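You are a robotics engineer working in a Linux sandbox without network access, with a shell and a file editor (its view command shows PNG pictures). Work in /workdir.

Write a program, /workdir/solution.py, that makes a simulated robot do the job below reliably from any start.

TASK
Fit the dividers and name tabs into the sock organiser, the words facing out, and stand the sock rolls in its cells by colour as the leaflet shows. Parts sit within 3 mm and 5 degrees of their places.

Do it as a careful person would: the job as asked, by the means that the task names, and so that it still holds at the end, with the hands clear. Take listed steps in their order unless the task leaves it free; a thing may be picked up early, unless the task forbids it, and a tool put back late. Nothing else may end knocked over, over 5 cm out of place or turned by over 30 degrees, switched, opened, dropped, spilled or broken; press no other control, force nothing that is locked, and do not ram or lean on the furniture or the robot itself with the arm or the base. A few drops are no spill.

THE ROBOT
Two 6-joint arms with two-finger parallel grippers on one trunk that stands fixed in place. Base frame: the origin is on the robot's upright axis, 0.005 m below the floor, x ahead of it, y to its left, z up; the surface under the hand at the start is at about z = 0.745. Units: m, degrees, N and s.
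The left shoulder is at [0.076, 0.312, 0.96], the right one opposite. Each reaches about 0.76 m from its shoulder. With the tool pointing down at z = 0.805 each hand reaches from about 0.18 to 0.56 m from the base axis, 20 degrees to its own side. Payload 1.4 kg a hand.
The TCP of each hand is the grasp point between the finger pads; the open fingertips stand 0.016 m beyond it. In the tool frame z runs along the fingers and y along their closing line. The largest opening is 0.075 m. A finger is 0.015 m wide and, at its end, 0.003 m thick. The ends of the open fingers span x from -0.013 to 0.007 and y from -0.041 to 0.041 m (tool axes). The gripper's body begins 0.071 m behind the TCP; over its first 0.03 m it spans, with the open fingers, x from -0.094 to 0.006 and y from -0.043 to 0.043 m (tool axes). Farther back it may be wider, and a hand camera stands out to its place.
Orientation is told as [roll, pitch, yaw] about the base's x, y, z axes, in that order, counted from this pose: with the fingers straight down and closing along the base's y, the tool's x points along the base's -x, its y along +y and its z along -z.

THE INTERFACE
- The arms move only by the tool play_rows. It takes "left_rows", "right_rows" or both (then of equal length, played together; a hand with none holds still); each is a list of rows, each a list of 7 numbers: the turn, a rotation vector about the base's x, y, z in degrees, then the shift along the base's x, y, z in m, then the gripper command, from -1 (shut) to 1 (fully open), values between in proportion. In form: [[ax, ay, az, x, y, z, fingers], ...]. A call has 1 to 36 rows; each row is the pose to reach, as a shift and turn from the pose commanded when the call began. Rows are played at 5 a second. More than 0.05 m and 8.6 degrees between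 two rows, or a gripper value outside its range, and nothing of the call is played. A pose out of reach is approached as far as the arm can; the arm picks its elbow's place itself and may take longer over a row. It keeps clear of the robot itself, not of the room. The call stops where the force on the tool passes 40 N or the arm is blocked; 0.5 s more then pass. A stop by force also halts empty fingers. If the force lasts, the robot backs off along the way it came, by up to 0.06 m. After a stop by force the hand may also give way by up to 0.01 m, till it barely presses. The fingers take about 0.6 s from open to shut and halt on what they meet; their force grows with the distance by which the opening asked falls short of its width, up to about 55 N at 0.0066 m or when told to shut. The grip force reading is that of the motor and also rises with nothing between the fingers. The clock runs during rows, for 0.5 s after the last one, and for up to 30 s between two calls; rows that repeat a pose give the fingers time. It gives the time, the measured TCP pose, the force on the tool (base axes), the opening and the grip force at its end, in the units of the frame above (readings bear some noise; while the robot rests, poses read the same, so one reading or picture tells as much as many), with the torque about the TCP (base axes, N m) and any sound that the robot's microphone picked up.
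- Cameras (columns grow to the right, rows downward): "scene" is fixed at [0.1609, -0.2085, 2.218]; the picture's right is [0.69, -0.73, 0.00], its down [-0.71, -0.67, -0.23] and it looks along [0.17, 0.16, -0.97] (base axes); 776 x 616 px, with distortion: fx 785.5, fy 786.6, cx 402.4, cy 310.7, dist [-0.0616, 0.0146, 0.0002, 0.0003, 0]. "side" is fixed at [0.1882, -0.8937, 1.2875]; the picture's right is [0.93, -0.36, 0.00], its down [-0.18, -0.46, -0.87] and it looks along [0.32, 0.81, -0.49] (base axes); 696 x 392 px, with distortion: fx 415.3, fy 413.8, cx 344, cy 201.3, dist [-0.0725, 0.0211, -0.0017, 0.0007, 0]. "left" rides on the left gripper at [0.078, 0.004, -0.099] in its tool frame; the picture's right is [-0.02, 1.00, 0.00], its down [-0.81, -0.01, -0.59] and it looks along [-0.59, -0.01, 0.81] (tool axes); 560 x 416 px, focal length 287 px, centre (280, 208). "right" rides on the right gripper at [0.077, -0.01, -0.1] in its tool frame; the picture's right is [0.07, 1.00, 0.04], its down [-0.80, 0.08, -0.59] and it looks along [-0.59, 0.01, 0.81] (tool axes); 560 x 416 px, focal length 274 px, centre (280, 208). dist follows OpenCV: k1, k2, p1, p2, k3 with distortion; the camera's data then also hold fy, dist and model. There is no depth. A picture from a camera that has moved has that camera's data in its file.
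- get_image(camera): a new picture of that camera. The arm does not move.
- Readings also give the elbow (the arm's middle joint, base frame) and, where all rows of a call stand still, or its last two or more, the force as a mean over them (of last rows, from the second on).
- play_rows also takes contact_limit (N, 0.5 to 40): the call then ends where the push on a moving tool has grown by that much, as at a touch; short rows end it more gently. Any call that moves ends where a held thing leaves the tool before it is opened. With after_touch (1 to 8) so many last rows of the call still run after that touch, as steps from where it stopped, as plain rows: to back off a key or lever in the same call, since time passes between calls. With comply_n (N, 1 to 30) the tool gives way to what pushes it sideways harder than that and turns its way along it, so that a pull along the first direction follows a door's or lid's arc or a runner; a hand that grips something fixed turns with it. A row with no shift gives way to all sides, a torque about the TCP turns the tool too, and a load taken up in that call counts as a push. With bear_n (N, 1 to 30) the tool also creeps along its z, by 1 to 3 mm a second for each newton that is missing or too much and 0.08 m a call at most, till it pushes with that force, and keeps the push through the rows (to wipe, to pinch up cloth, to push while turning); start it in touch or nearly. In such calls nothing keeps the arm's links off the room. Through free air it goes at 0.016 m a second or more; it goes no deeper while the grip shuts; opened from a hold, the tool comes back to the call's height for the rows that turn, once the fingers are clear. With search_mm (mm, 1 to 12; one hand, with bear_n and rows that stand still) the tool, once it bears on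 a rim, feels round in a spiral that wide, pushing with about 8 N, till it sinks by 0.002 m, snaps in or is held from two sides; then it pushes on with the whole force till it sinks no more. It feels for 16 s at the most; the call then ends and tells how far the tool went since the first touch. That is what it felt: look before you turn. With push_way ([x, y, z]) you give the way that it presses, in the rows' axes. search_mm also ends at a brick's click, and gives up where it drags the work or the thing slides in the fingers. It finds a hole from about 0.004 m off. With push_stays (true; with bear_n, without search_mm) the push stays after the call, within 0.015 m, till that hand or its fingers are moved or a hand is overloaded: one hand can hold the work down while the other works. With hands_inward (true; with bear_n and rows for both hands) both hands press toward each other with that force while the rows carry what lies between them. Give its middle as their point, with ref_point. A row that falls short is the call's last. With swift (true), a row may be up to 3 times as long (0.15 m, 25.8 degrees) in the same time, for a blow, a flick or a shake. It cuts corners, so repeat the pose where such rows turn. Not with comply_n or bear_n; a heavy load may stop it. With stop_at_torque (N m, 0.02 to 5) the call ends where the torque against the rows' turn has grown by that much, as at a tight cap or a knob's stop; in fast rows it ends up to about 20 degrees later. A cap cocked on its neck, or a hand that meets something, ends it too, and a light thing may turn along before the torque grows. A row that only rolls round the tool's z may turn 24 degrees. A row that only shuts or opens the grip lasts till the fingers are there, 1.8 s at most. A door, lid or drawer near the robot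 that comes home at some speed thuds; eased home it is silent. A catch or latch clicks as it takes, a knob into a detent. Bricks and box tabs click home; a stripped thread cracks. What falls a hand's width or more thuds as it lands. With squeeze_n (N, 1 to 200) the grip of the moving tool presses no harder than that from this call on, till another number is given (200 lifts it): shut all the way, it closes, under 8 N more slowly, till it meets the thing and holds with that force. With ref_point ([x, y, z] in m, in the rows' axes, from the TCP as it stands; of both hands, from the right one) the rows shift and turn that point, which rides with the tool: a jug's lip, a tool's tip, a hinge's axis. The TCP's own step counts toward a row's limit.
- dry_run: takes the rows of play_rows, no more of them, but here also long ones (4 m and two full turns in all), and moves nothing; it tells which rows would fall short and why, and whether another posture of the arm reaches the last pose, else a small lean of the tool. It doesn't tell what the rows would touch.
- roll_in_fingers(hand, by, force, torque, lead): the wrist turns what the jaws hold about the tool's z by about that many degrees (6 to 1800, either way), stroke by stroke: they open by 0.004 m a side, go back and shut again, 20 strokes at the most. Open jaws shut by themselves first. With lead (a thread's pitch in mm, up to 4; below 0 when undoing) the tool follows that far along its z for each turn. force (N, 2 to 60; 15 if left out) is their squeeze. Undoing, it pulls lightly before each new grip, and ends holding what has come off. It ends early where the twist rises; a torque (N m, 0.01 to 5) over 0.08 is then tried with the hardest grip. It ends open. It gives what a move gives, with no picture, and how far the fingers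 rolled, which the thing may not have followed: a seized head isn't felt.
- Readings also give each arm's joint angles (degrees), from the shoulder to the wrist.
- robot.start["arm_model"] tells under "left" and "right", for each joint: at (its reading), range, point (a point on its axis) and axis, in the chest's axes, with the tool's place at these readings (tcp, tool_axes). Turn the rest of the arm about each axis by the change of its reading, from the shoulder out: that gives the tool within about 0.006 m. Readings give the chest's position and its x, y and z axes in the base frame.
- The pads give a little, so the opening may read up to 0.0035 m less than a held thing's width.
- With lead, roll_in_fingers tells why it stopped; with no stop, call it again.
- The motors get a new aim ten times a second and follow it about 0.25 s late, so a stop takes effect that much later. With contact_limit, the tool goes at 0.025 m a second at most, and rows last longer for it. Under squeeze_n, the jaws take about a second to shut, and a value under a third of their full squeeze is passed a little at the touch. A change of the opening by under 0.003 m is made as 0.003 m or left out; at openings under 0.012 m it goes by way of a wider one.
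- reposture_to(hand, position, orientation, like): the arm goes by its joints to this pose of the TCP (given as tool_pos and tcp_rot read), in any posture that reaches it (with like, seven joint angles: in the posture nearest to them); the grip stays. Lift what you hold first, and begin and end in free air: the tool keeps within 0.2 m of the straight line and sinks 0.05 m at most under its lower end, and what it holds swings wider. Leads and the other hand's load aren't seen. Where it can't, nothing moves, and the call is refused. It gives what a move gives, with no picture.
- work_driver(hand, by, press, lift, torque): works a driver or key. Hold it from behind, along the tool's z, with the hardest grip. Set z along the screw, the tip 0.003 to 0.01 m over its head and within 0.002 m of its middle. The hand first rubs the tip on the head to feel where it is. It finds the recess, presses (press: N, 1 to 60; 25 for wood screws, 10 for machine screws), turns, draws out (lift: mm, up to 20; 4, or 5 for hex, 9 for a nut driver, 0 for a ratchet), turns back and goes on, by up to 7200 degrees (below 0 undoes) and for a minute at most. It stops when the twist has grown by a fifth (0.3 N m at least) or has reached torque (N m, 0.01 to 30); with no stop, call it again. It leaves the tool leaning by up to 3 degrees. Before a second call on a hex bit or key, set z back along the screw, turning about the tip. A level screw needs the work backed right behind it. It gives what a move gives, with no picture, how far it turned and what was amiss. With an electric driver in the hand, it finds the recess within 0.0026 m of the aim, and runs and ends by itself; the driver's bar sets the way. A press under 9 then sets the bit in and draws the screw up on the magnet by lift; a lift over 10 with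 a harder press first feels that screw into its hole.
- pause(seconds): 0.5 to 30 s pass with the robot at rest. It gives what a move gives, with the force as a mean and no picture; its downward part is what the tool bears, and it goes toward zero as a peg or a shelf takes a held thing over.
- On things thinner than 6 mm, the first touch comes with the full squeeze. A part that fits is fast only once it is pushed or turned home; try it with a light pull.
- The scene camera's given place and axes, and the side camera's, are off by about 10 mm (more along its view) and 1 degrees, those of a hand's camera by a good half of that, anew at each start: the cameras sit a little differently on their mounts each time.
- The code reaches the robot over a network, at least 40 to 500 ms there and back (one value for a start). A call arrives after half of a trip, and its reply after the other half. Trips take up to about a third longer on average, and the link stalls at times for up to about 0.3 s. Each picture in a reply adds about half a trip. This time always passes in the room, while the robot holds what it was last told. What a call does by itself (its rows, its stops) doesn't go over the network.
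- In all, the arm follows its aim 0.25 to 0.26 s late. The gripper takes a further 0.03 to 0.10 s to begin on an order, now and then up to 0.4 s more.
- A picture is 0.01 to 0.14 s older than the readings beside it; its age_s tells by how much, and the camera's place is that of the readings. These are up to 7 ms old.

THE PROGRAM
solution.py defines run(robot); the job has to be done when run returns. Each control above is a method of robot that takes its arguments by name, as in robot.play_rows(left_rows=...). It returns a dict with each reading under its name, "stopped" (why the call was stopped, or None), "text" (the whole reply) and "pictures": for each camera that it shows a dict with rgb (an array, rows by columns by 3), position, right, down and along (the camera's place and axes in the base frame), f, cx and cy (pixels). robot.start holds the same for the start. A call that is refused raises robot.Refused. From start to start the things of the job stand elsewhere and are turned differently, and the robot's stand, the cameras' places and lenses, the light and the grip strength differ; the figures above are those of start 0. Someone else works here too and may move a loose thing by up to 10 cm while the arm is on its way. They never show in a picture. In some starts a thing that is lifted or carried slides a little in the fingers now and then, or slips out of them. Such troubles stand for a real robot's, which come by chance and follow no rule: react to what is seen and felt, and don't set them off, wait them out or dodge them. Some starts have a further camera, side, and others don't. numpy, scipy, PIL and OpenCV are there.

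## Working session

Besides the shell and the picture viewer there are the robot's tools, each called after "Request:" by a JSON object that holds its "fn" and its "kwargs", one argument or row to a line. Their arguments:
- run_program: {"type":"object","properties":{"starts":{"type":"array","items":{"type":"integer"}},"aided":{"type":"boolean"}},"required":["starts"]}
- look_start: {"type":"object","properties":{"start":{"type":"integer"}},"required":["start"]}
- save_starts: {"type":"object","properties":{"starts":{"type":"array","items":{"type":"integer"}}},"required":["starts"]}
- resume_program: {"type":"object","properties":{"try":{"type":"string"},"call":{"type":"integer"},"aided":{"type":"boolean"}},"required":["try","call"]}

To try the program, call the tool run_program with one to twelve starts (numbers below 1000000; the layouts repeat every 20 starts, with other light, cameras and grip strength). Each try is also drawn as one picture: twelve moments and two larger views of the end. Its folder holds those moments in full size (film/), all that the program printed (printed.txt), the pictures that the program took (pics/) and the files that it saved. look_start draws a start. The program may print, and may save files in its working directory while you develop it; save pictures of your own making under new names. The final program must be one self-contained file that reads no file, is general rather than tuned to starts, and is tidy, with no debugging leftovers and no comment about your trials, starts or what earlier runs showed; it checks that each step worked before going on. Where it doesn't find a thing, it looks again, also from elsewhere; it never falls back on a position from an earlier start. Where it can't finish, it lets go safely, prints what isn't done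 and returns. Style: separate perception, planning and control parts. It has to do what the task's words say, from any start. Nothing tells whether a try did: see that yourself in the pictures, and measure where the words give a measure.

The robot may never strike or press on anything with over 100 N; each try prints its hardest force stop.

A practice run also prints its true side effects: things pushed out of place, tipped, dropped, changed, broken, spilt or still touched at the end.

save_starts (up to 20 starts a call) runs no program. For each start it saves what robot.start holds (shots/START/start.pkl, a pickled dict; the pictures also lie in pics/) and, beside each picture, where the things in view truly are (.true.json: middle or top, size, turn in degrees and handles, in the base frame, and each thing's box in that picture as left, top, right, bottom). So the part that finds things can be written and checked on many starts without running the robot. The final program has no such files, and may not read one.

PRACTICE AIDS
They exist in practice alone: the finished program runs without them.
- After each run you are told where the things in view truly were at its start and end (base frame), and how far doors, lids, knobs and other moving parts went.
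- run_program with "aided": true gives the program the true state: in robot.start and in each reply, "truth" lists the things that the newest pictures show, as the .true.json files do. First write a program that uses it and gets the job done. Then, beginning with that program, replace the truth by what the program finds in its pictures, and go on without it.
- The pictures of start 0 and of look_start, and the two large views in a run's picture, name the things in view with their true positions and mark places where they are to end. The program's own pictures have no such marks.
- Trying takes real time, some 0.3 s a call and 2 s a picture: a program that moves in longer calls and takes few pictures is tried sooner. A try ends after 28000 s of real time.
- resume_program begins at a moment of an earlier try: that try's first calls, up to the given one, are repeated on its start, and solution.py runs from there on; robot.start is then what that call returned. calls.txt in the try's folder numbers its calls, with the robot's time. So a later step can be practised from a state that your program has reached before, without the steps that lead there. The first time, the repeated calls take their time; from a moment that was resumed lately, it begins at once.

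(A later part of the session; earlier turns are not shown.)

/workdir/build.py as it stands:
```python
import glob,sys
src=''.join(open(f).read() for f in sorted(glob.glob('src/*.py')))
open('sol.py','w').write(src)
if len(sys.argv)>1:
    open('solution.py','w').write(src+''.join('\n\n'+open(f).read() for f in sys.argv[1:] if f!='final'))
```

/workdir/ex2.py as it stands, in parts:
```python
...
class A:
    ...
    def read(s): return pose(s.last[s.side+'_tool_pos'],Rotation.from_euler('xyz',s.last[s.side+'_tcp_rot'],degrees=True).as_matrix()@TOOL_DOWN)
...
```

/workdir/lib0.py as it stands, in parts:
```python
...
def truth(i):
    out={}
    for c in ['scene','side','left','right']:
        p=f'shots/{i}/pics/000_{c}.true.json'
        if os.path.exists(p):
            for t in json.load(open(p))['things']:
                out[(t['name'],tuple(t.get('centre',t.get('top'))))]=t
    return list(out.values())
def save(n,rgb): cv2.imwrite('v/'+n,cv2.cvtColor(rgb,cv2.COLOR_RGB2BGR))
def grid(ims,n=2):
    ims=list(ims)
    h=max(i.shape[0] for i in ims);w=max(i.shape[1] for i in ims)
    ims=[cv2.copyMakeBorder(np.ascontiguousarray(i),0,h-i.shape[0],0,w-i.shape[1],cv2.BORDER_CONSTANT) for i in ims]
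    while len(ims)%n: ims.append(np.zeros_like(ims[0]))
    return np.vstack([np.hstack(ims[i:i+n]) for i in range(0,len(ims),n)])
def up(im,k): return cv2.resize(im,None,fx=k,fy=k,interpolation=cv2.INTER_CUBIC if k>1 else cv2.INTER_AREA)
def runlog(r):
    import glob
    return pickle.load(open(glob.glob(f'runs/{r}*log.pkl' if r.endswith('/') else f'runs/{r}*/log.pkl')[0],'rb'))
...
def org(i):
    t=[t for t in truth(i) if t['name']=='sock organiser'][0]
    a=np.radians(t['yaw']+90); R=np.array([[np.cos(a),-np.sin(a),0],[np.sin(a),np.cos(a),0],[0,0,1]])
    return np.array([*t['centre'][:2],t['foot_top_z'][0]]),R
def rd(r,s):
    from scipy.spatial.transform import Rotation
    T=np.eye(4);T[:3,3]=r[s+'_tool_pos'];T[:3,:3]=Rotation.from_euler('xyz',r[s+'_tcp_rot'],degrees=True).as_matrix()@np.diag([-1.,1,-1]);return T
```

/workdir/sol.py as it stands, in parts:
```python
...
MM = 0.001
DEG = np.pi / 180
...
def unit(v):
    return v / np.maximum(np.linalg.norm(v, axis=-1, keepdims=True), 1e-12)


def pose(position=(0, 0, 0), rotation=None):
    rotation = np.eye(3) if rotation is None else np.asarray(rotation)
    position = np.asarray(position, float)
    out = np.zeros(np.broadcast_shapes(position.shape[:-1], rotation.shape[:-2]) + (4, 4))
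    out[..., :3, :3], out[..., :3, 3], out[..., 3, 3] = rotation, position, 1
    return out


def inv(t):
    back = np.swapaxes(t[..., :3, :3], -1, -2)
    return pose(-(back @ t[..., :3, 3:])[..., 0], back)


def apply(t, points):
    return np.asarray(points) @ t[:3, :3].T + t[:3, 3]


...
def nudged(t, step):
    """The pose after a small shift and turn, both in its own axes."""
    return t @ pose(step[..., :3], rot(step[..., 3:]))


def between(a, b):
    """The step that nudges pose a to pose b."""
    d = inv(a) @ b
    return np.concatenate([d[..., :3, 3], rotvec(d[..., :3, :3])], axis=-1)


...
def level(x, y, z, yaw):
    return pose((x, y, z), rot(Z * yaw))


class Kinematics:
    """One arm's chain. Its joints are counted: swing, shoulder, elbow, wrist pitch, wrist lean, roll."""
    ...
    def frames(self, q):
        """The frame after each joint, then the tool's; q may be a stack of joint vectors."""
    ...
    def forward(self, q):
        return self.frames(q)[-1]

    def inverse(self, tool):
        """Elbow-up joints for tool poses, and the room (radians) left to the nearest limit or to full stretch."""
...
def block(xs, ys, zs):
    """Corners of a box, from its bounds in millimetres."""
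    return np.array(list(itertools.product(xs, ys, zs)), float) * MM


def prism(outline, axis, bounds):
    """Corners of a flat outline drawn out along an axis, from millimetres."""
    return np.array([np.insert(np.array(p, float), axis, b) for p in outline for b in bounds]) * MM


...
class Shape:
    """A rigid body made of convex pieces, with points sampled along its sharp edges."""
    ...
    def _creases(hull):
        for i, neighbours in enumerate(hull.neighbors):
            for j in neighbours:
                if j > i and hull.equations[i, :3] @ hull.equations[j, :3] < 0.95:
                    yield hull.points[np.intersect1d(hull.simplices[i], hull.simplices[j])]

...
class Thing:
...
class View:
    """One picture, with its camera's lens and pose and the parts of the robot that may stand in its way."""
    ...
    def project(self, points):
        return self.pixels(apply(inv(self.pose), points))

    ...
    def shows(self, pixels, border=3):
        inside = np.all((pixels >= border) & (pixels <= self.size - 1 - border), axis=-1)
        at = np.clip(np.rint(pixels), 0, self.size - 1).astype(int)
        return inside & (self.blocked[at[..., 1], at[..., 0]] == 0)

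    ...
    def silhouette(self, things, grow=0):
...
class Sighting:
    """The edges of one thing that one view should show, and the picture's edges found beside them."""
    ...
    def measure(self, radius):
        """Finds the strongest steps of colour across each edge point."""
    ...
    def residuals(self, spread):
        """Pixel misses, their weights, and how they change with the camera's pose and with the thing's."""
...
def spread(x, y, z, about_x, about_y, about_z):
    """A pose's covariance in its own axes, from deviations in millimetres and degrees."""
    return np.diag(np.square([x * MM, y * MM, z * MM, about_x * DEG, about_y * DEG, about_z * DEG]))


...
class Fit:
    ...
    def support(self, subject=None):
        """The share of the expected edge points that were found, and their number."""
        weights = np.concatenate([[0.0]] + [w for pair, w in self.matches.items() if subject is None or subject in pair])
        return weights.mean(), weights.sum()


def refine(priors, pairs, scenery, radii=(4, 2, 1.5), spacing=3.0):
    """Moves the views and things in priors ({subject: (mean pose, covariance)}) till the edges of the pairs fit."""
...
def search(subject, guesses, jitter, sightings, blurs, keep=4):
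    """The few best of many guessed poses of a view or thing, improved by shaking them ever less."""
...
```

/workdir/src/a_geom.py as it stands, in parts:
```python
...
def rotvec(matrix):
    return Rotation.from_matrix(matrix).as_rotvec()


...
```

View /workdir/v/a.png

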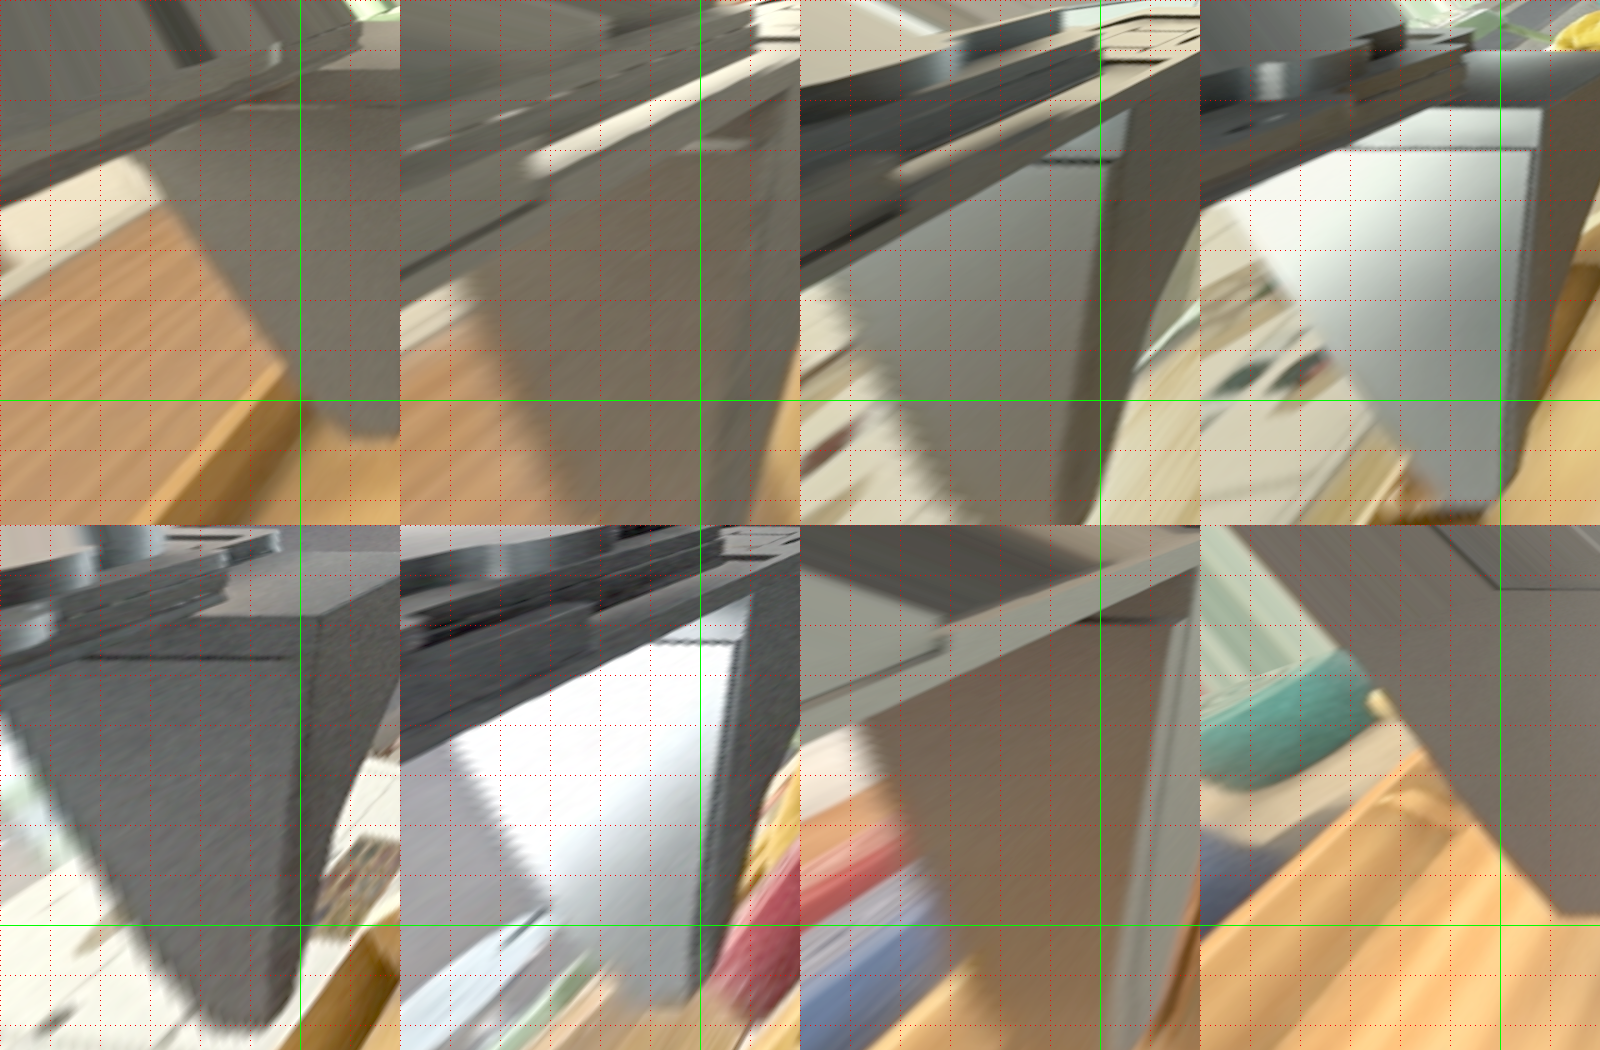

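View /workdir/v/b.png

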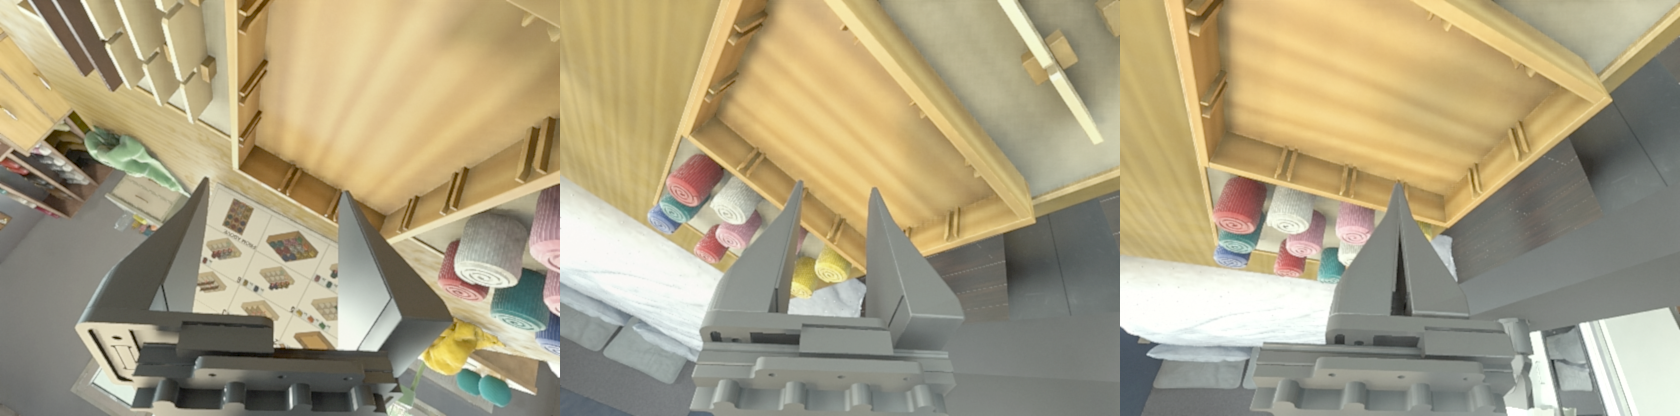

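```bash
cd /workdir; cat > src/d_models.py <<'E'
PITCH = 67.0
ROW_GAPS = (-PITCH, 0.0, PITCH)
COLUMN_GAPS = (PITCH / 2, -PITCH / 2)
RACKS = (-165, -207, -249, -291, -333)
POSTS = ((-85, -390), (0, -390), (85, -390))


def tray_shape():
    pieces = [block((-157, 157), (-422, 422), (-6, 0))]
    for s in (-1, 1):
        pieces += [block((s * 157, s * 165), (-430, 430), (-6, 6)), block((-157, 157), (s * 422, s * 430), (-6, 6))]
        pieces += [block((x - 10, x + 10), (y + s * 3.5, y + s * 11.5), (0, 16)) for y in RACKS for x in (-40, 40)]
    return Shape(pieces + [block((x - 4, x + 4), (y - 20, y + 20), (0, 29)) for x, y in POSTS])


def organiser_shape():
    pieces = [block((-131.5, 131.5), (-98, 98), (0, 5))]
    for s in (-1, 1):
        pieces += [block((s * 131.5, s * 139.5), (-106, 106), (0, 52)), block((-131.5, 131.5), (s * 98, s * 106), (0, 52))]
        for k in (-1, 1):
            rib = [(k * 3.5, 5), (k * 6.5, 5), (k * 6.5, 45), (k * 3.5, 42)]
            pieces += [prism([(x + a, z) for a, z in rib], 1, (s * 93, s * 98)) for x in ROW_GAPS]
            pieces += [prism([(y + a, z) for a, z in rib], 0, (s * 126.5, s * 131.5)) for y in COLUMN_GAPS]
    return Shape(pieces)


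def divider_shape(length, notches, opening):
    """A board along x whose notches open upward (1) or downward (-1)."""
    ends = [-length / 2] + [x + s * 3.25 for x in sorted(notches) for s in (-1, 1)] + [length / 2]
    teeth = [block(ends[k:k + 2], (-2.5, 2.5), (0, 22 * opening)) for k in range(0, len(ends), 2)]
    return Shape(teeth + [block((-length / 2, length / 2), (-2.5, 2.5), (-22 * opening, 0))])


TRAY = tray_shape()
ORGANISER = organiser_shape()
SHORT_DIVIDER = divider_shape(193, COLUMN_GAPS, 1)
LONG_DIVIDER = divider_shape(260, ROW_GAPS, -1)


def finger_shape(side):
    return Shape([np.array([(x, side * y, z) for x, y, z in [
        (2, 0, 16), (-10, 0, 16), (2, 2, 16), (-10, 2, 16), (8, 2, -60), (-60, 2, -60), (8, 22, -60), (-60, 22, -60)]]) * MM])


FINGERS = {side: finger_shape(side) for side in (-1, 1)}
PALM = Shape([block((-94, 8), (-62, 62), (-100, -58))])


def hand_parts(tool, opening):
    return [Thing("finger", FINGERS[s], tool @ pose(Y * s * opening / 2)) for s in (-1, 1)] + [Thing("palm", PALM, tool)]


E
python3 build.py; cat > lib1.py <<'E'
from lib0 import *
from sol import *
import time
def draw(v,things,scen=None,k=2,col=(0,255,0),sp=3):
    im=up(v.rgb,k)
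    b=cv2.resize(v.blocked,im.shape[1::-1],interpolation=cv2.INTER_NEAREST);im[cv2.morphologyEx(b,cv2.MORPH_GRADIENT,np.ones((2,2)))>0]=(255,0,255)
    for t in things:
        s=Sighting(v,t,scen if scen is not None else things,sp)
        for x,y in (v.project(apply(t.pose,s.points))+.5)*k-.5: cv2.circle(im,(int(round(x)),int(round(y))),1 if k>=2 else 0,col,-1)
    return im
def true_world(i):
    o,R=org(i);W=pose(o,R)
    th=[Thing('tray',TRAY,pose()),Thing('organiser',ORGANISER,pose())]
    for t in truth(i):
        if 'div' in t['name']: th.append(Thing(t['name'],SHORT_DIVIDER if 'short' in t['name'] else LONG_DIVIDER,inv(W)@level(*t['centre'],t['yaw']*DEG)))
    return W,th
def mmdeg(d): return (np.asarray(d)/np.r_[MM,MM,MM,DEG,DEG,DEG]).round(2)
E
cat > t4.py <<'E'
from lib1 import *
out={}
for i in (1,4,7,11):
    W,th=true_world(i);res=[];t0=time.time()
    for k,c,p,r in runlog(f'004_start{i}/'):
        if k!='pic' or c not in('left','right'): continue
        v=View(p);v.blocked=v.silhouette(hand_parts(rd(r,c),r[c+'_width']),14);v.pose=p0=inv(W)@v.pose
        cov=spread(10,10,10,3,3,3);rng=np.random.default_rng(0)
        S=[Sighting(v,t,th,6) for t in th]
        cands=search(v,nudged(p0,rng.multivariate_normal(np.zeros(6),cov,4000)),spread(3,3,4,.7,.7,1),S,(6,4,2.5),3)
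        best=[]
        for g in cands:
            v.pose=g;f=refine({v:(p0,cov)},[(v,t) for t in th],th,(6,3,1.5),5);best.append((f.support()[0],v.pose))
        sc,v.pose=max(best,key=lambda b:b[0]);res.append((c,p,r,v.pose,sc))
        if i==4 and c=='right': print(c,round(sc,2),mmdeg(between(p0,v.pose)),round(v.grain,2))
    print(i,time.time()-t0,np.array([r[-1] for r in res]).round(2));out[i]=res
pickle.dump(out,open('v/cal.pkl','wb'))
E
python3 t4.py
```

```text
Traceback (most recent call last):
  File "/workdir/t4.py", line 10, in <module>
    cands=search(v,nudged(p0,rng.multivariate_normal(np.zeros(6),cov,4000)),spread(3,3,4,.7,.7,1),S,(6,4,2.5),3)
  File "/workdir/sol.py", line 519, in search
    brood = nudged(best[:, None], steps)
  File "/workdir/sol.py", line 57, in nudged
    return t @ pose(step[..., :3], rot(step[..., 3:]))
                                   ~~~^^^^^^^^^^^^^^^
  File "/workdir/sol.py", line 23, in rot
    return Rotation.from_rotvec(vector).as_matrix()
           ~~~~~~~~~~~~~~~~~~~~^^^^^^^^
  File "scipy/spatial/transform/_rotation.pyx", line 1280, in scipy.spatial.transform._rotation.Rotation.from_rotvec
ValueError: Expected `rot_vec` to have shape (3,) or (N, 3), got (30, 24, 3)
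```

```bash
cd /workdir; python3 - <<'E'
s=open('src/a_geom.py').read()
s=s.replace("""    return Rotation.from_rotvec(vector).as_matrix()
""","""    return Rotation.from_rotvec(np.array(vector, float).reshape(-1, 3)).as_matrix().reshape(np.shape(vector) + (3,))
""").replace("""    return Rotation.from_matrix(matrix).as_rotvec()
""","""    return Rotation.from_matrix(np.array(matrix).reshape(-1, 3, 3)).as_rotvec().reshape(np.shape(matrix)[:-1])
""")
open('src/a_geom.py','w').write(s)
E
python3 build.py; python3 t4.py
```

```text
1 14.987684965133667 [0.56 0.58 0.51 0.59 0.5  0.53 0.54 0.57 0.55 0.6  0.54 0.52 0.59 0.57 0.58 0.54 0.53 0.54 0.49 0.48 0.55 0.56 0.51 0.49 0.39 0.47 0.5  0.49 0.51 0.47 0.5  0.47 0.42
 0.41 0.54 0.46 0.47 0.49 0.51 0.55 0.47 0.52 0.48 0.54]
right 0.56 [ 0.37  1.78 -7.15  0.46 -0.69 -1.13] 2.68
right 0.49 [  0.89   1.27 -12.92   1.54   1.27   1.05] 2.11
right 0.52 [-0.83  2.53 -5.41 -0.19 -0.74 -1.  ] 2.48
right 0.57 [-0.23  0.35 -6.09 -1.   -0.35 -1.04] 2.53
right 0.5 [-0.76 -5.18 -3.47 -1.19  0.33 -1.42] 2.24
right 0.5 [ 1.17 -0.39 -9.9   1.87  2.26 -0.1 ] 2.23
right 0.53 [ 0.38 -0.52 -5.69 -1.13 -0.03 -0.83] 2.3
right 0.47 [  0.12   4.66 -13.37   2.07   0.53   0.43] 2.3
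right 0.53 [ -1.57   0.95 -10.75   1.72  -0.18  -0.64] 2.32
right 0.58 [ 2.38  2.46 -7.44  0.11 -0.85 -0.78] 2.41
right 0.45 [ -0.08   1.43 -14.43   1.57   0.52   0.86] 2.14
right 0.51 [ -1.26   1.88 -12.24   2.19   0.97   0.16] 2.07
right 0.54 [ 0.48  0.43 -6.22 -0.45 -0.55 -1.12] 2.32
right 0.51 [-3.43 -0.55 -5.69 -0.06 -0.4  -1.6 ] 2.67
right 0.49 [  1.22   0.69 -12.71   2.02   1.38   0.34] 2.14
right 0.51 [ -1.87   2.41 -12.19   2.02   1.77  -0.23] 2.17
right 0.57 [  3.62   3.08 -11.06   0.25  -0.22  -0.61] 2.44
right 0.56 [ 0.46  3.01 -9.44  0.38 -0.38 -0.64] 2.32
right 0.53 [ -0.53   1.54 -13.07   0.26   1.68   1.05] 2.24
right 0.49 [  0.8    3.55 -12.38   1.1    1.16   0.34] 2.54
right 0.54 [ 1.04  2.04 -9.73  0.34 -0.26 -0.62] 2.52
right 0.55 [ -1.59   3.09 -12.22   1.32   1.24   0.58] 2.11
4 15.500712633132935 [0.51 0.55 0.43 0.54 0.48 0.48 0.51 0.48 0.5  0.5  0.52 0.49 0.52 0.51 0.44 0.54 0.5  0.49 0.46 0.46 0.51 0.57 0.56 0.49 0.52 0.57 0.5  0.5  0.53 0.47 0.53 0.58 0.45
 0.51 0.54 0.51 0.49 0.51 0.57 0.56 0.53 0.49 0.54 0.55]
7 16.55262279510498 [0.42 0.53 0.54 0.55 0.52 0.52 0.58 0.51 0.53 0.42 0.55 0.51 0.52 0.53 0.54 0.52 0.51 0.53 0.53 0.55 0.54 0.47 0.56 0.53 0.51 0.49 0.53 0.55 0.52 0.56 0.55 0.58 0.48
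 0.57 0.56 0.57 0.55 0.59 0.6  0.57 0.61 0.58 0.55 0.56]
11 16.40655016899109 [0.56 0.41 0.49 0.57 0.52 0.62 0.49 0.56 0.57 0.54 0.55 0.54 0.52 0.52 0.53 0.57 0.45 0.54 0.55 0.5  0.48 0.48 0.47 0.42 0.4  0.47 0.47 0.49 0.51 0.48 0.45 0.46 0.5
 0.5  0.48 0.5  0.53 0.45 0.53 0.49 0.52 0.56 0.54 0.51]
```

```bash
cd /workdir; cat > t5.py <<'E'
from lib1 import *
D=pickle.load(open('v/cal.pkl','rb'))
# texture-average onto model planes from all calibrated views
V=[]
for i,res in D.items():
    W,th=true_world(i)
    for c,p,r,T,sc in res:
        v=View(p);v.blocked=v.silhouette(hand_parts(rd(r,c),r[c+'_width']),14);v.pose=T;v.tones=None;V.append((i,v,th))
def plane(o,a,b,na,nb,res,n,sel=None,top=6):
    o,a,b,n=map(np.array,(o,a,b,n))
    A,B=np.meshgrid(np.arange(0,na,res),np.arange(0,nb,res));P=(o+A[...,None]*a+B[...,None]*b)*MM
    c=P.mean((0,1));cand=[]
    for i,v,th in V:
        if sel and i not in sel: continue
        d=v.pose[:3,3]-c;q=unit(d)@n/np.linalg.norm(d)**2*v.focal[0]**2
        if v.shows(v.project(P[::10,::10])).all(): cand.append((q,v))
    cand.sort(key=lambda x:-x[0]);out=[]
    for q,v in cand[:top]:
        uv=v.project(P).astype(np.float32);im=cv2.remap(v.rgb,uv,None,cv2.INTER_CUBIC);k=int(round(10/res));im[::k,::4]=(0,255,255);im[::4,::k]=(0,255,255);out.append(im)
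    return out
a=plane([-20,93,60],X,-Z,40,60,.2,-Y,top=4)+plane([-20,-93,60],X,-Z,40,60,.2,Y,top=4)
b=plane([-20,110,45],X,-Y,40,30,.2,Z,top=4)+plane([-20,-110,45],X,Y,40,30,.2,Z,top=4)
c=plane([-110,-162.5,50],X,-Z,220,55,.28,Y,(4,7,11),top=2)
d=plane([-140,-335.5,50],X,-Z,280,55,.357,-Y,(4,7,11),top=2)
save('a.png',grid([np.hstack(x) for x in(a,b,c,d) if x],1))
E
python3 t5.py
```

```text
(no output)
```

View /workdir/v/a.png

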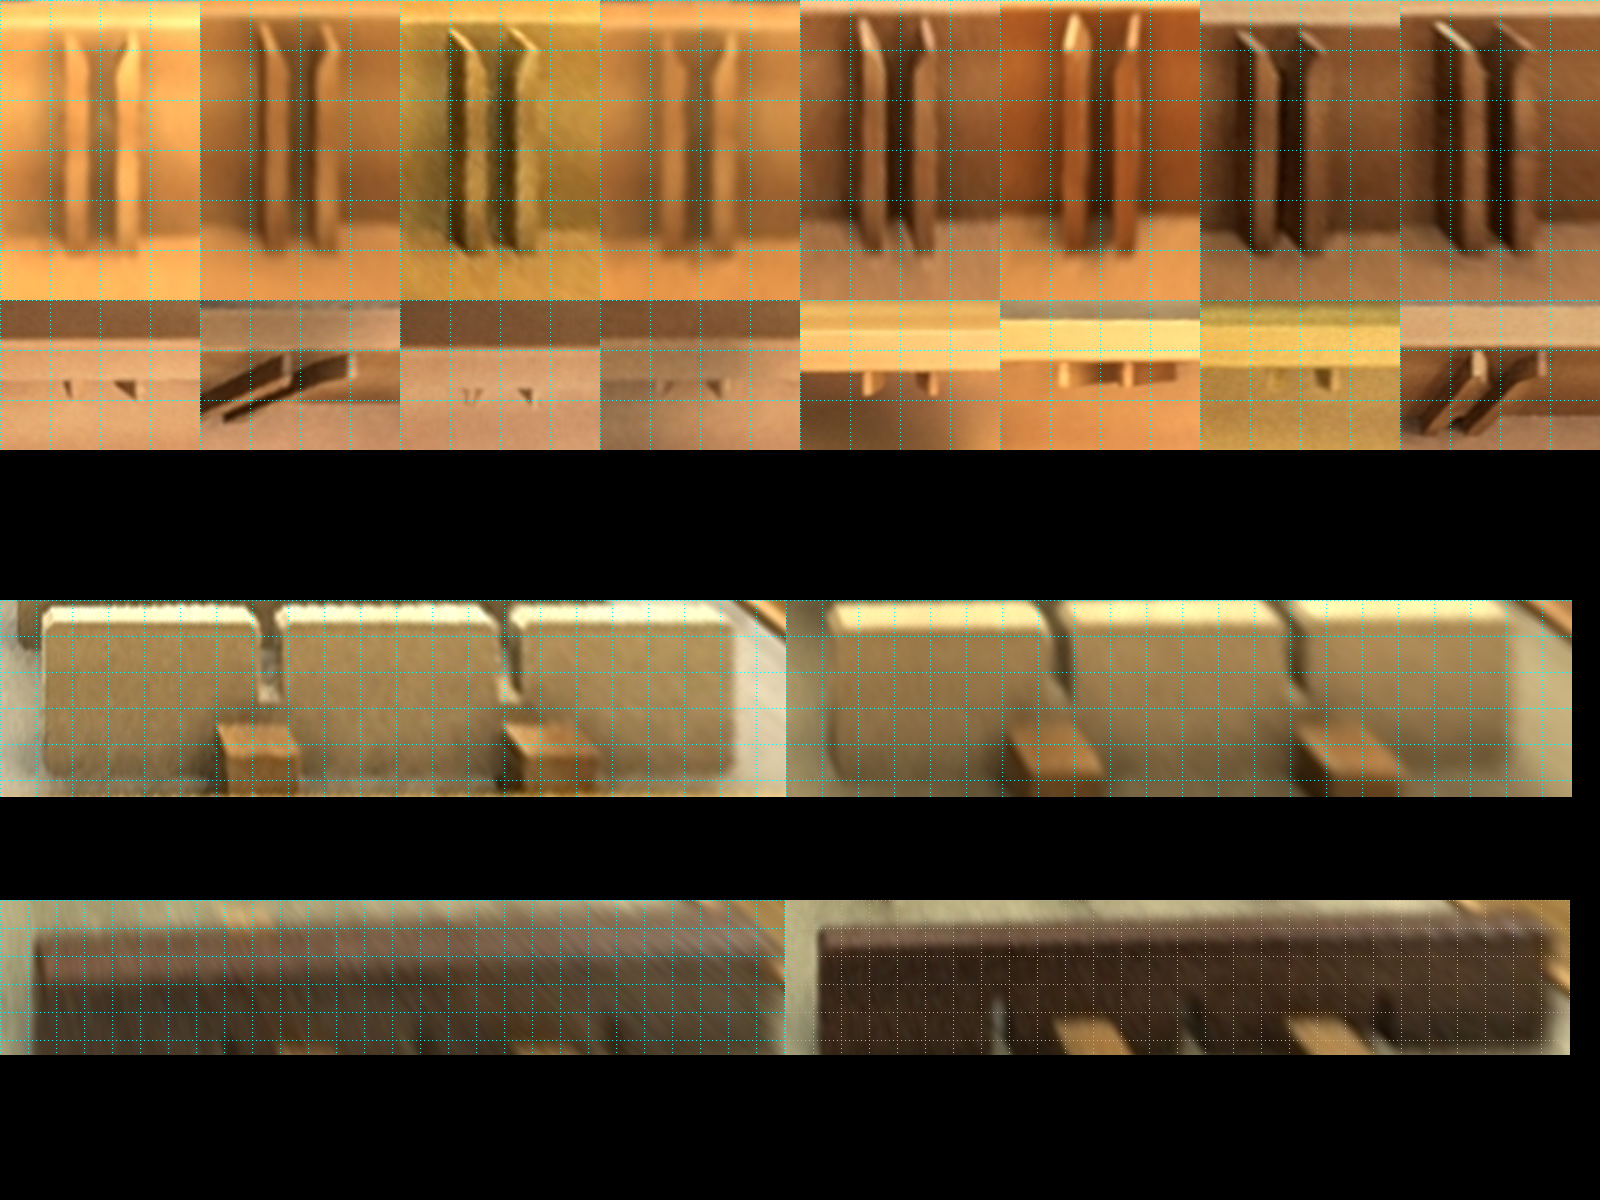

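```bash
cd /workdir; cat > ba.py <<'E'
from lib1 import *
def dpoints(fn,P,names):
    """shape and d(points)/d(param mm)"""
    pcs=fn(P);sh=Shape(pcs);ab=[];off=0
    for pc in pcs:
        for l in Shape._creases(ConvexHull(pc)): ab.append([off+np.linalg.norm(pc-x,axis=1).argmin() for x in l])
        off+=len(pc)
    ab=np.array(ab)[sh.owners];C=sh.corners
    t=(np.linalg.norm(sh.points-C[ab[:,0]],axis=1)/np.linalg.norm(C[ab[:,1]]-C[ab[:,0]],axis=1))[:,None]
    D=[]
    for n in names:
        d=(np.concatenate(fn({**P,n:P[n]+0.01}))-C)/0.01;D.append(d[ab[:,0]]*(1-t)+d[ab[:,1]]*t)
    sh.D=np.stack(D,-1);return sh
def ba_step(priors,pairs,scen,npar,radius,width,psig=3.):
    slots={s:slice(npar+6*k,npar+6*k+6) for k,s in enumerate(priors)};n=npar+6*len(slots)
    H=np.zeros((n,n));g=np.zeros(n);H[:npar,:npar]=np.eye(npar)/psig**2;E=[];Wt=[]
    for s,(m,c) in priors.items():
        w=np.linalg.inv(c);H[slots[s],slots[s]]=w;g[slots[s]]=w@between(m,s.pose)
    for v,t in pairs:
        s=Sighting(v,t,scen[v],3)
        if not len(s): continue
        s.measure(radius);e,w,Jv,Jt=s.residuals(width);E.append(e);Wt.append(w)
        J=[];ix=[]
        if hasattr(t.shape,'D'): J.append(np.einsum('ni,nip->np',Jt[:,:3],t.shape.D[s.index]));ix+=list(range(npar))
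        for u,Ju in((getattr(v,'owner',v),Jv),(t,Jt)):
            if u in slots: J.append(Ju);ix+=list(range(n))[slots[u]]
        if not J: continue
        J=np.hstack(J);H[np.ix_(ix,ix)]+=(J.T*w)@J/width**2;g[ix]+=(J.T*w)@e/width**2
    d=-np.linalg.solve(H,g)
    for s,sl in slots.items(): s.pose=nudged(s.pose,d[sl])
    E=np.concatenate(E);Wt=np.concatenate(Wt)
    return d[:npar],np.sqrt(np.diag(np.linalg.inv(H))[:npar]),Wt.mean(),np.sqrt((E*E*Wt).sum()/Wt.sum())
E
cat > t6.py <<'E'
from ba import *
from types import SimpleNamespace as NS
P=dict(tx0=157,tx1=165,ty0=422,ty1=430,th=6,bx=40,bw=10,b0=3.5,b1=11.5,bh=16,pw=4,pl=20,ph=29,px=85,py=-390,ix=131.5,iy=98,fl=8,r0=3,r1=7,rz=44,rt=52,rw=6,rdx=126.5,rdy=93,pitch=67,oh=52,nw=3.2,nc=2.5,cc=3,nz=0,lw=3.2,lc=1,lz=0,lcc=1,r_0=-165,r_d=42,dt=2.5,ox=139.5,oy=106)
def tray(P):
    p=NS(**P);pieces=[block((-p.tx0,p.tx0),(-p.ty0,p.ty0),(-6,0))]
    for s in(-1,1):
        pieces+=[block((s*p.tx0,s*p.tx1),(-p.ty1,p.ty1),(-6,p.th)),block((-p.tx0,p.tx0),(s*p.ty0,s*p.ty1),(-6,p.th))]
        pieces+=[block((x-p.bw,x+p.bw),(y+s*p.b0,y+s*p.b1),(0,p.bh)) for y in p.r_0-p.r_d*np.arange(5) for x in(-p.bx,p.bx)]
    return pieces+[block((x-p.pw,x+p.pw),(p.py-p.pl,p.py+p.pl),(0,p.ph)) for x in(-p.px,0,p.px)]
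def orgn(P):
    p=NS(**P);pieces=[block((-p.ix,p.ix),(-p.iy,p.iy),(0,p.fl))];p.ox=139.5
    for s in(-1,1):
        pieces+=[block((s*p.ix,s*p.ox),(-p.oy,p.oy),(0,p.oh)),block((-p.ix,p.ix),(s*p.iy,s*p.oy),(0,p.oh))]
        for k in(-1,1):
            rib=[(k*p.r0,p.fl),(k*p.r1,p.fl),(k*p.r1,p.rt),(k*p.rw,p.rt),(k*p.r0,p.rz)]
            pieces+=[prism([(x*p.pitch+a,z) for a,z in rib],1,(s*p.rdy,s*p.iy)) for x in(-1,0,1)]
            pieces+=[prism([(y*p.pitch+a,z) for a,z in rib],0,(s*p.rdx,s*p.ix)) for y in(-.5,.5)]
    return pieces
def div(L,ns,op,nw,nc,cc,nz,t):
    ends=[-L/2]+[x+s*nw for x in ns for s in(-1,1)]+[L/2];pcs=[]
    for k in range(0,len(ends),2):
        a,b=ends[k:k+2];ca=cc if k==0 else nc;cb=cc if k==len(ends)-2 else nc
        pcs.append(prism([(x,z*op) for x,z in[(a,nz),(b,nz),(b,22-cb),(b-cb,22),(a+ca,22),(a,22-ca)]],1,(-t,t)))
    a,b=-L/2,L/2
    return pcs+[prism([(x,z*op) for x,z in[(a,nz),(b,nz),(b,cc-22),(b-cc,-22),(a+cc,-22),(a,cc-22)]],1,(-t,t))]
sd=lambda P:div(193,np.array([-.5,.5])*P['pitch'],1,P['nw'],P['nc'],P['cc'],P['nz'],P['dt'])
ld=lambda P:div(260,np.array([-1,0,1])*P['pitch'],-1,P['lw'],P['lc'],P['lcc'],P['lz'],P['dt'])
D=pickle.load(open('v/cal.pkl','rb'));priors={};pairs=[];scen={};things=[];VV={}
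for i,res in D.items():
    W,th=true_world(i);things+=th;VV[i]=[]
    for t in th[1:]: priors[t]=(t.pose,spread(2,2,.01,.01,.01,1))
    for c,p,r,T,sc in res:
        v=View(p);v.blocked=v.silhouette(hand_parts(rd(r,c),r[c+'_width']),14);v.pose=T;VV[i].append(v)
        priors[v]=(T,spread(10,10,10,3,3,3));pairs+=[(v,t) for t in th];scen[v]=th
names=list(P)
for rad,w in[(5,3),(5,2.5),(4,2),(4,1.5),(3,1.5),(3,1),(2,1),(2,1),(2,.8),(2,.8),(2,.8)]:
    sh={k:dpoints(f,P,names) for k,f in(('tray',tray),('organiser',orgn),('short divider',sd),('long divider',ld))}
    for t in things: t.shape=sh[t.kind]
    d,sg,sup,rms=ba_step(priors,pairs,scen,len(names),rad,w)
    for n,x in zip(names,d): P[n]+=x*1.3
    for n in('lc','lcc'): P[n]=max(P[n],.2)
    print(sup,rms)
print({n:(round(float(P[n]),2)) for n,s in zip(names,sg)})
print([mmdeg(between(pose(),t.pose))[[0,1,5]] for t in things if t.kind=='organiser'])
for i in D: D[i]=[(c,p,r,v.pose,sc) for (c,p,r,T,sc),v in zip(D[i],VV[i])]
pickle.dump(D,open('v/cal2.pkl','wb'))
save('a.png',grid([draw(VV[7][k],scen[VV[7][k]],k=1.4) for k in(23,39)]))
E
time python3 t6.py
```

```text
0.7721959458472102 0.6972533273144359
0.7825292362746445 0.5514929576590039
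0.7635736941138185 0.4778709181659018
0.7264850037592192 0.41383077199514245
0.7283876513632075 0.4078104701653794
0.6571861207877421 0.33624623177407587
0.6586134389163856 0.3311846045507054
0.6583765781978135 0.33069878738602776
0.6120694531764217 0.29598499251341726
0.6126716043819636 0.29504232617154047
0.6134609196694024 0.2941363264925795
{'tx0': 158.43, 'tx1': 165.06, 'ty0': 423.55, 'ty1': 430.51, 'th': 4.56, 'bx': 40.05, 'bw': 9.9, 'b0': 3.61, 'b1': 11.84, 'bh': 15.59, 'pw': 3.97, 'pl': 20.64, 'ph': 25.5, 'px': 85.2, 'py': -391.33, 'ix': 131.58, 'iy': 98.04, 'fl': 8.16, 'r0': 2.85, 'r1': 7.23, 'rz': 44.53, 'rt': 50.01, 'rw': 5.08, 'rdx': 126.84, 'rdy': 93.34, 'pitch': 67.07, 'oh': 51.73, 'nw': 2.93, 'nc': 2.2, 'cc': 1.84, 'nz': -0.82, 'lw': 3.66, 'lc': 3.45, 'lz': -1.58, 'lcc': 2.37, 'r_0': -165.05, 'r_d': 42.1, 'dt': 2.68, 'ox': 139.5, 'oy': 106.05}
[array([ 0.03,  0.25, -0.  ]), array([ 0.02,  0.12, -0.01]), array([0.03, 0.21, 0.  ]), array([ 0.08,  0.14, -0.  ])]
real	0m46.973s
user	1m25.485s
sys	0m0.923s
```

View /workdir/v/a.png

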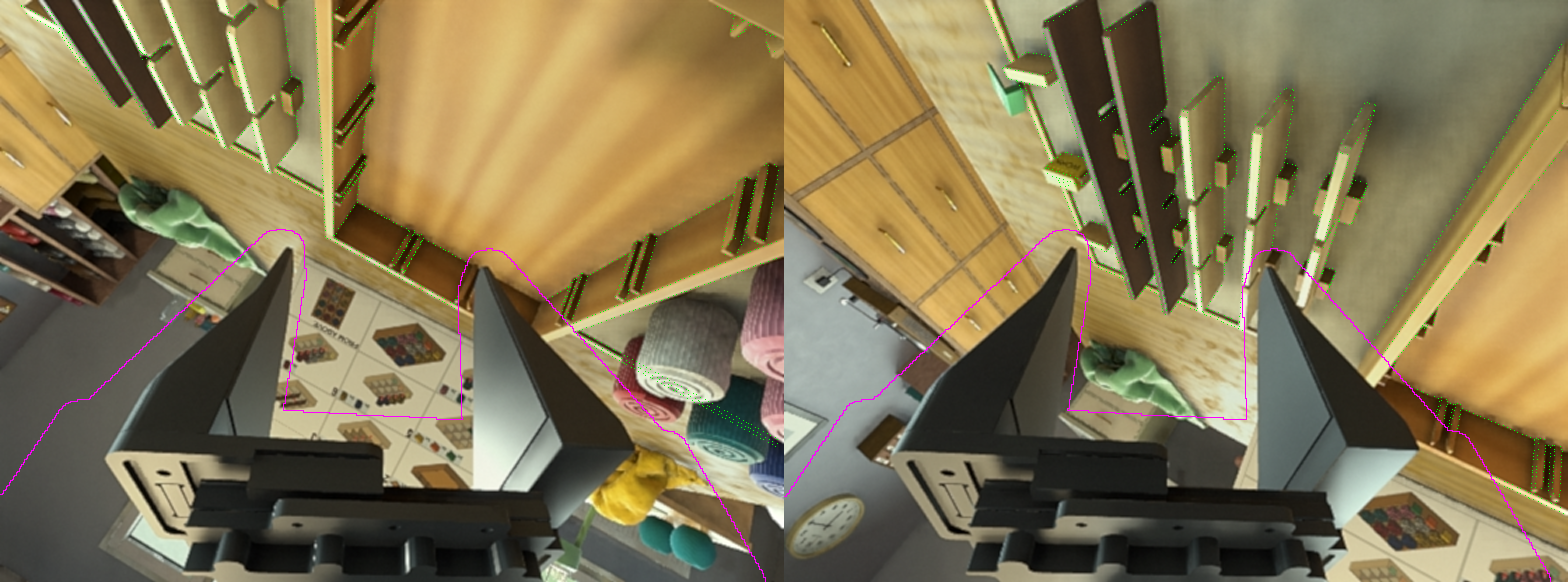

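```bash
cd /workdir; cat > t7.py <<'E'
from lib1 import *
from scipy.optimize import least_squares
import sys
D=pickle.load(open('v/cal2.pkl','rb'))
def torque(k,q):
    F=k.frames(q);m=[0,1.47,0.98,0.47,0.40,0.7]
    com=[k.links[0]/2,k.links[1]/2,k.links[2]*[.5,0,.9],np.array([.0,0,-.055]),np.array([0,0,-.03]),np.array([0,0,-.08])]
    C=[(F[j]@np.r_[com[j],1])[...,:3] for j in range(6)];out=[]
    for j in range(6):
        t=sum(np.cross(C[l]-F[j][...,:3,3],-9.81*m[l]*Z) for l in range(j,6));out.append((t*(F[j][...,:3,:3]@k.AXES[j])).sum(-1))
    return np.stack(out,-1)
def data(i,s):
    L=runlog(f'004_start{i}/');k=Kinematics(L[0][3],s);W,_=true_world(i)
    cm={r['t']:c for kk,ss,c,r in L if kk=='move' and ss==s}
    R=[x for x in D[i] if x[0]==s]
    q=np.array([k.inverse(rd(r,s))[0] for c,p,r,T,sc in R]);qc=np.array([k.inverse(cm[r['t']])[0] for c,p,r,T,sc in R])
    Xs=np.array([inv(rd(r,s))@View(p).told for c,p,r,T,sc in R]);X0=nudged(Xs[0],between(Xs[0],Xs).mean(0))
    q2=k.inverse(np.array([View(p).told for c,p,r,T,sc in R])@inv(X0))[0]
    return k,W,q2,qc,X0,np.array([x[3] for x in R])
if __name__=='__main__':
  for i in D:
    for s in('left','right'):
        k,W,q,qc,X0,T=data(i,s);tau=torque(k,q)
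        F={'off':(np.ones_like(q),2),'tau':(tau,1),'dir':(np.tanh((qc-q)/(.1*DEG)),.5),'sg':(np.tanh(tau/.05),.5),'scale':(q-q.mean(0),1),'sin':(np.sin(q),1),'cos':(np.cos(q),1)}
        print(i,s,end=' ')
        for use in(['off'],['off','tau'],['off','tau','dir'],['off','tau','sg'],['off','tau','scale'],['off','tau','sin','cos'],['off','tau','dir','sg','scale']):
            def res(x):
                dq=sum(F[u][0]*x[12+6*j:18+6*j]*F[u][1]*DEG for j,u in enumerate(use))
                P=nudged(inv(W),x[:6]*np.r_[3*MM,3*MM,1*MM,.05*DEG,.05*DEG,.4*DEG])@k.forward(q+dq)@nudged(X0,x[6:12]*np.r_[[5*MM]*3,[.6*DEG]*3])
                return np.r_[(between(P,T)/np.r_[[.3*MM]*3,[.07*DEG]*3]).ravel(),x]
            r=least_squares(res,np.zeros(12+6*len(use)));e=r.fun[:6*len(q)].reshape(-1,6)
            print('| %.2f %.2f'%(e[:,:3].std()*.3,e[:,3:].std()*.07),end=' ')
        print()
        if i in(4,7):
            print('  X',(r.x[6:12]*[5,5,5,.6,.6,.6]).round(2))
            for j,u in enumerate(use): print('  ',u,(r.x[12+6*j:18+6*j]*F[u][1]).round(2))
E
python3 t7.py
```

```text
1 left | 0.59 0.12 | 0.53 0.11 | 0.44 0.10 | 0.53 0.11 | 0.52 0.11 | 0.51 0.10 | 0.44 0.09 
1 right | 0.57 0.17 | 0.50 0.13 | 0.47 0.11 | 0.49 0.13 | 0.49 0.12 | 0.47 0.12 | 0.44 0.11 
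4 left | 0.58 0.13 | 0.49 0.10 | 0.41 0.09 | 0.49 0.10 | 0.47 0.10 | 0.46 0.09 | 0.41 0.09 
  X [ 4.27  7.32  2.    0.    0.34 -0.06]
   off [ 0.74 -0.3  -0.12  2.26  0.08  1.43]
   tau [0.   0.01 0.11 0.47 0.55 0.  ]
   dir [-0.1  -0.05 -0.01 -0.04 -0.02 -0.03]
   sg [ 0.   -0.02 -0.01  0.05  0.03 -0.  ]
   scale [-0.14  0.29  0.04  0.18  0.25 -0.02]
4 right | 0.61 0.14 | 0.57 0.12 | 0.47 0.09 | 0.56 0.12 | 0.55 0.12 | 0.53 0.11 | 0.44 0.09 
  X [  1.89   2.42 -11.6    0.04   0.58   0.34]
   off [-0.9   0.75 -1.07  1.18 -0.16  0.42]
   tau [-0.   -0.01  0.16  0.36 -0.2  -0.  ]
   dir [-0.15 -0.02  0.01  0.02  0.   -0.01]
   sg [-0.    0.05 -0.07  0.08  0.11 -0.  ]
   scale [-0.01  0.46  0.05  0.09  0.03 -0.  ]
7 left | 0.50 0.11 | 0.49 0.10 | 0.38 0.08 | 0.49 0.09 | 0.49 0.10 | 0.48 0.09 | 0.38 0.08 
  X [-3.1  -0.44  7.2   0.18 -0.5  -0.02]
   off [ 0.03 -0.5   1.39 -1.69  0.59 -1.72]
   tau [ 0.    0.04 -0.15  0.33  0.46 -0.  ]
   dir [-0.15  0.01 -0.01  0.   -0.05 -0.02]
   sg [-0.   -0.03  0.09  0.04  0.13  0.  ]
   scale [ 0.04 -0.2  -0.12 -0.05  0.59 -0.01]
7 right | 0.67 0.14 | 0.60 0.11 | 0.35 0.10 | 0.60 0.11 | 0.58 0.10 | 0.58 0.10 | 0.34 0.09 
  X [ -0.68  -0.38 -14.13   0.27   0.16   0.08]
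   off [-0.7  -0.07  1.39  1.46 -0.34  0.93]
   tau [-0.    0.05 -0.24  0.63  0.27  0.  ]
   dir [-0.18  0.02  0.07  0.04 -0.1  -0.01]
   sg [ 0.   -0.    0.09  0.14  0.02 -0.  ]
   scale [ 0.07 -0.13 -0.01  0.16  0.21 -0.01]
11 left | 0.51 0.09 | 0.50 0.07 | 0.40 0.06 | 0.48 0.07 | 0.46 0.06 | 0.45 0.06 | 0.38 0.06 
11 right | 0.57 0.13 | 0.56 0.11 | 0.46 0.10 | 0.56 0.10 | 0.54 0.10 | 0.53 0.10 | 0.45 0.09 
```

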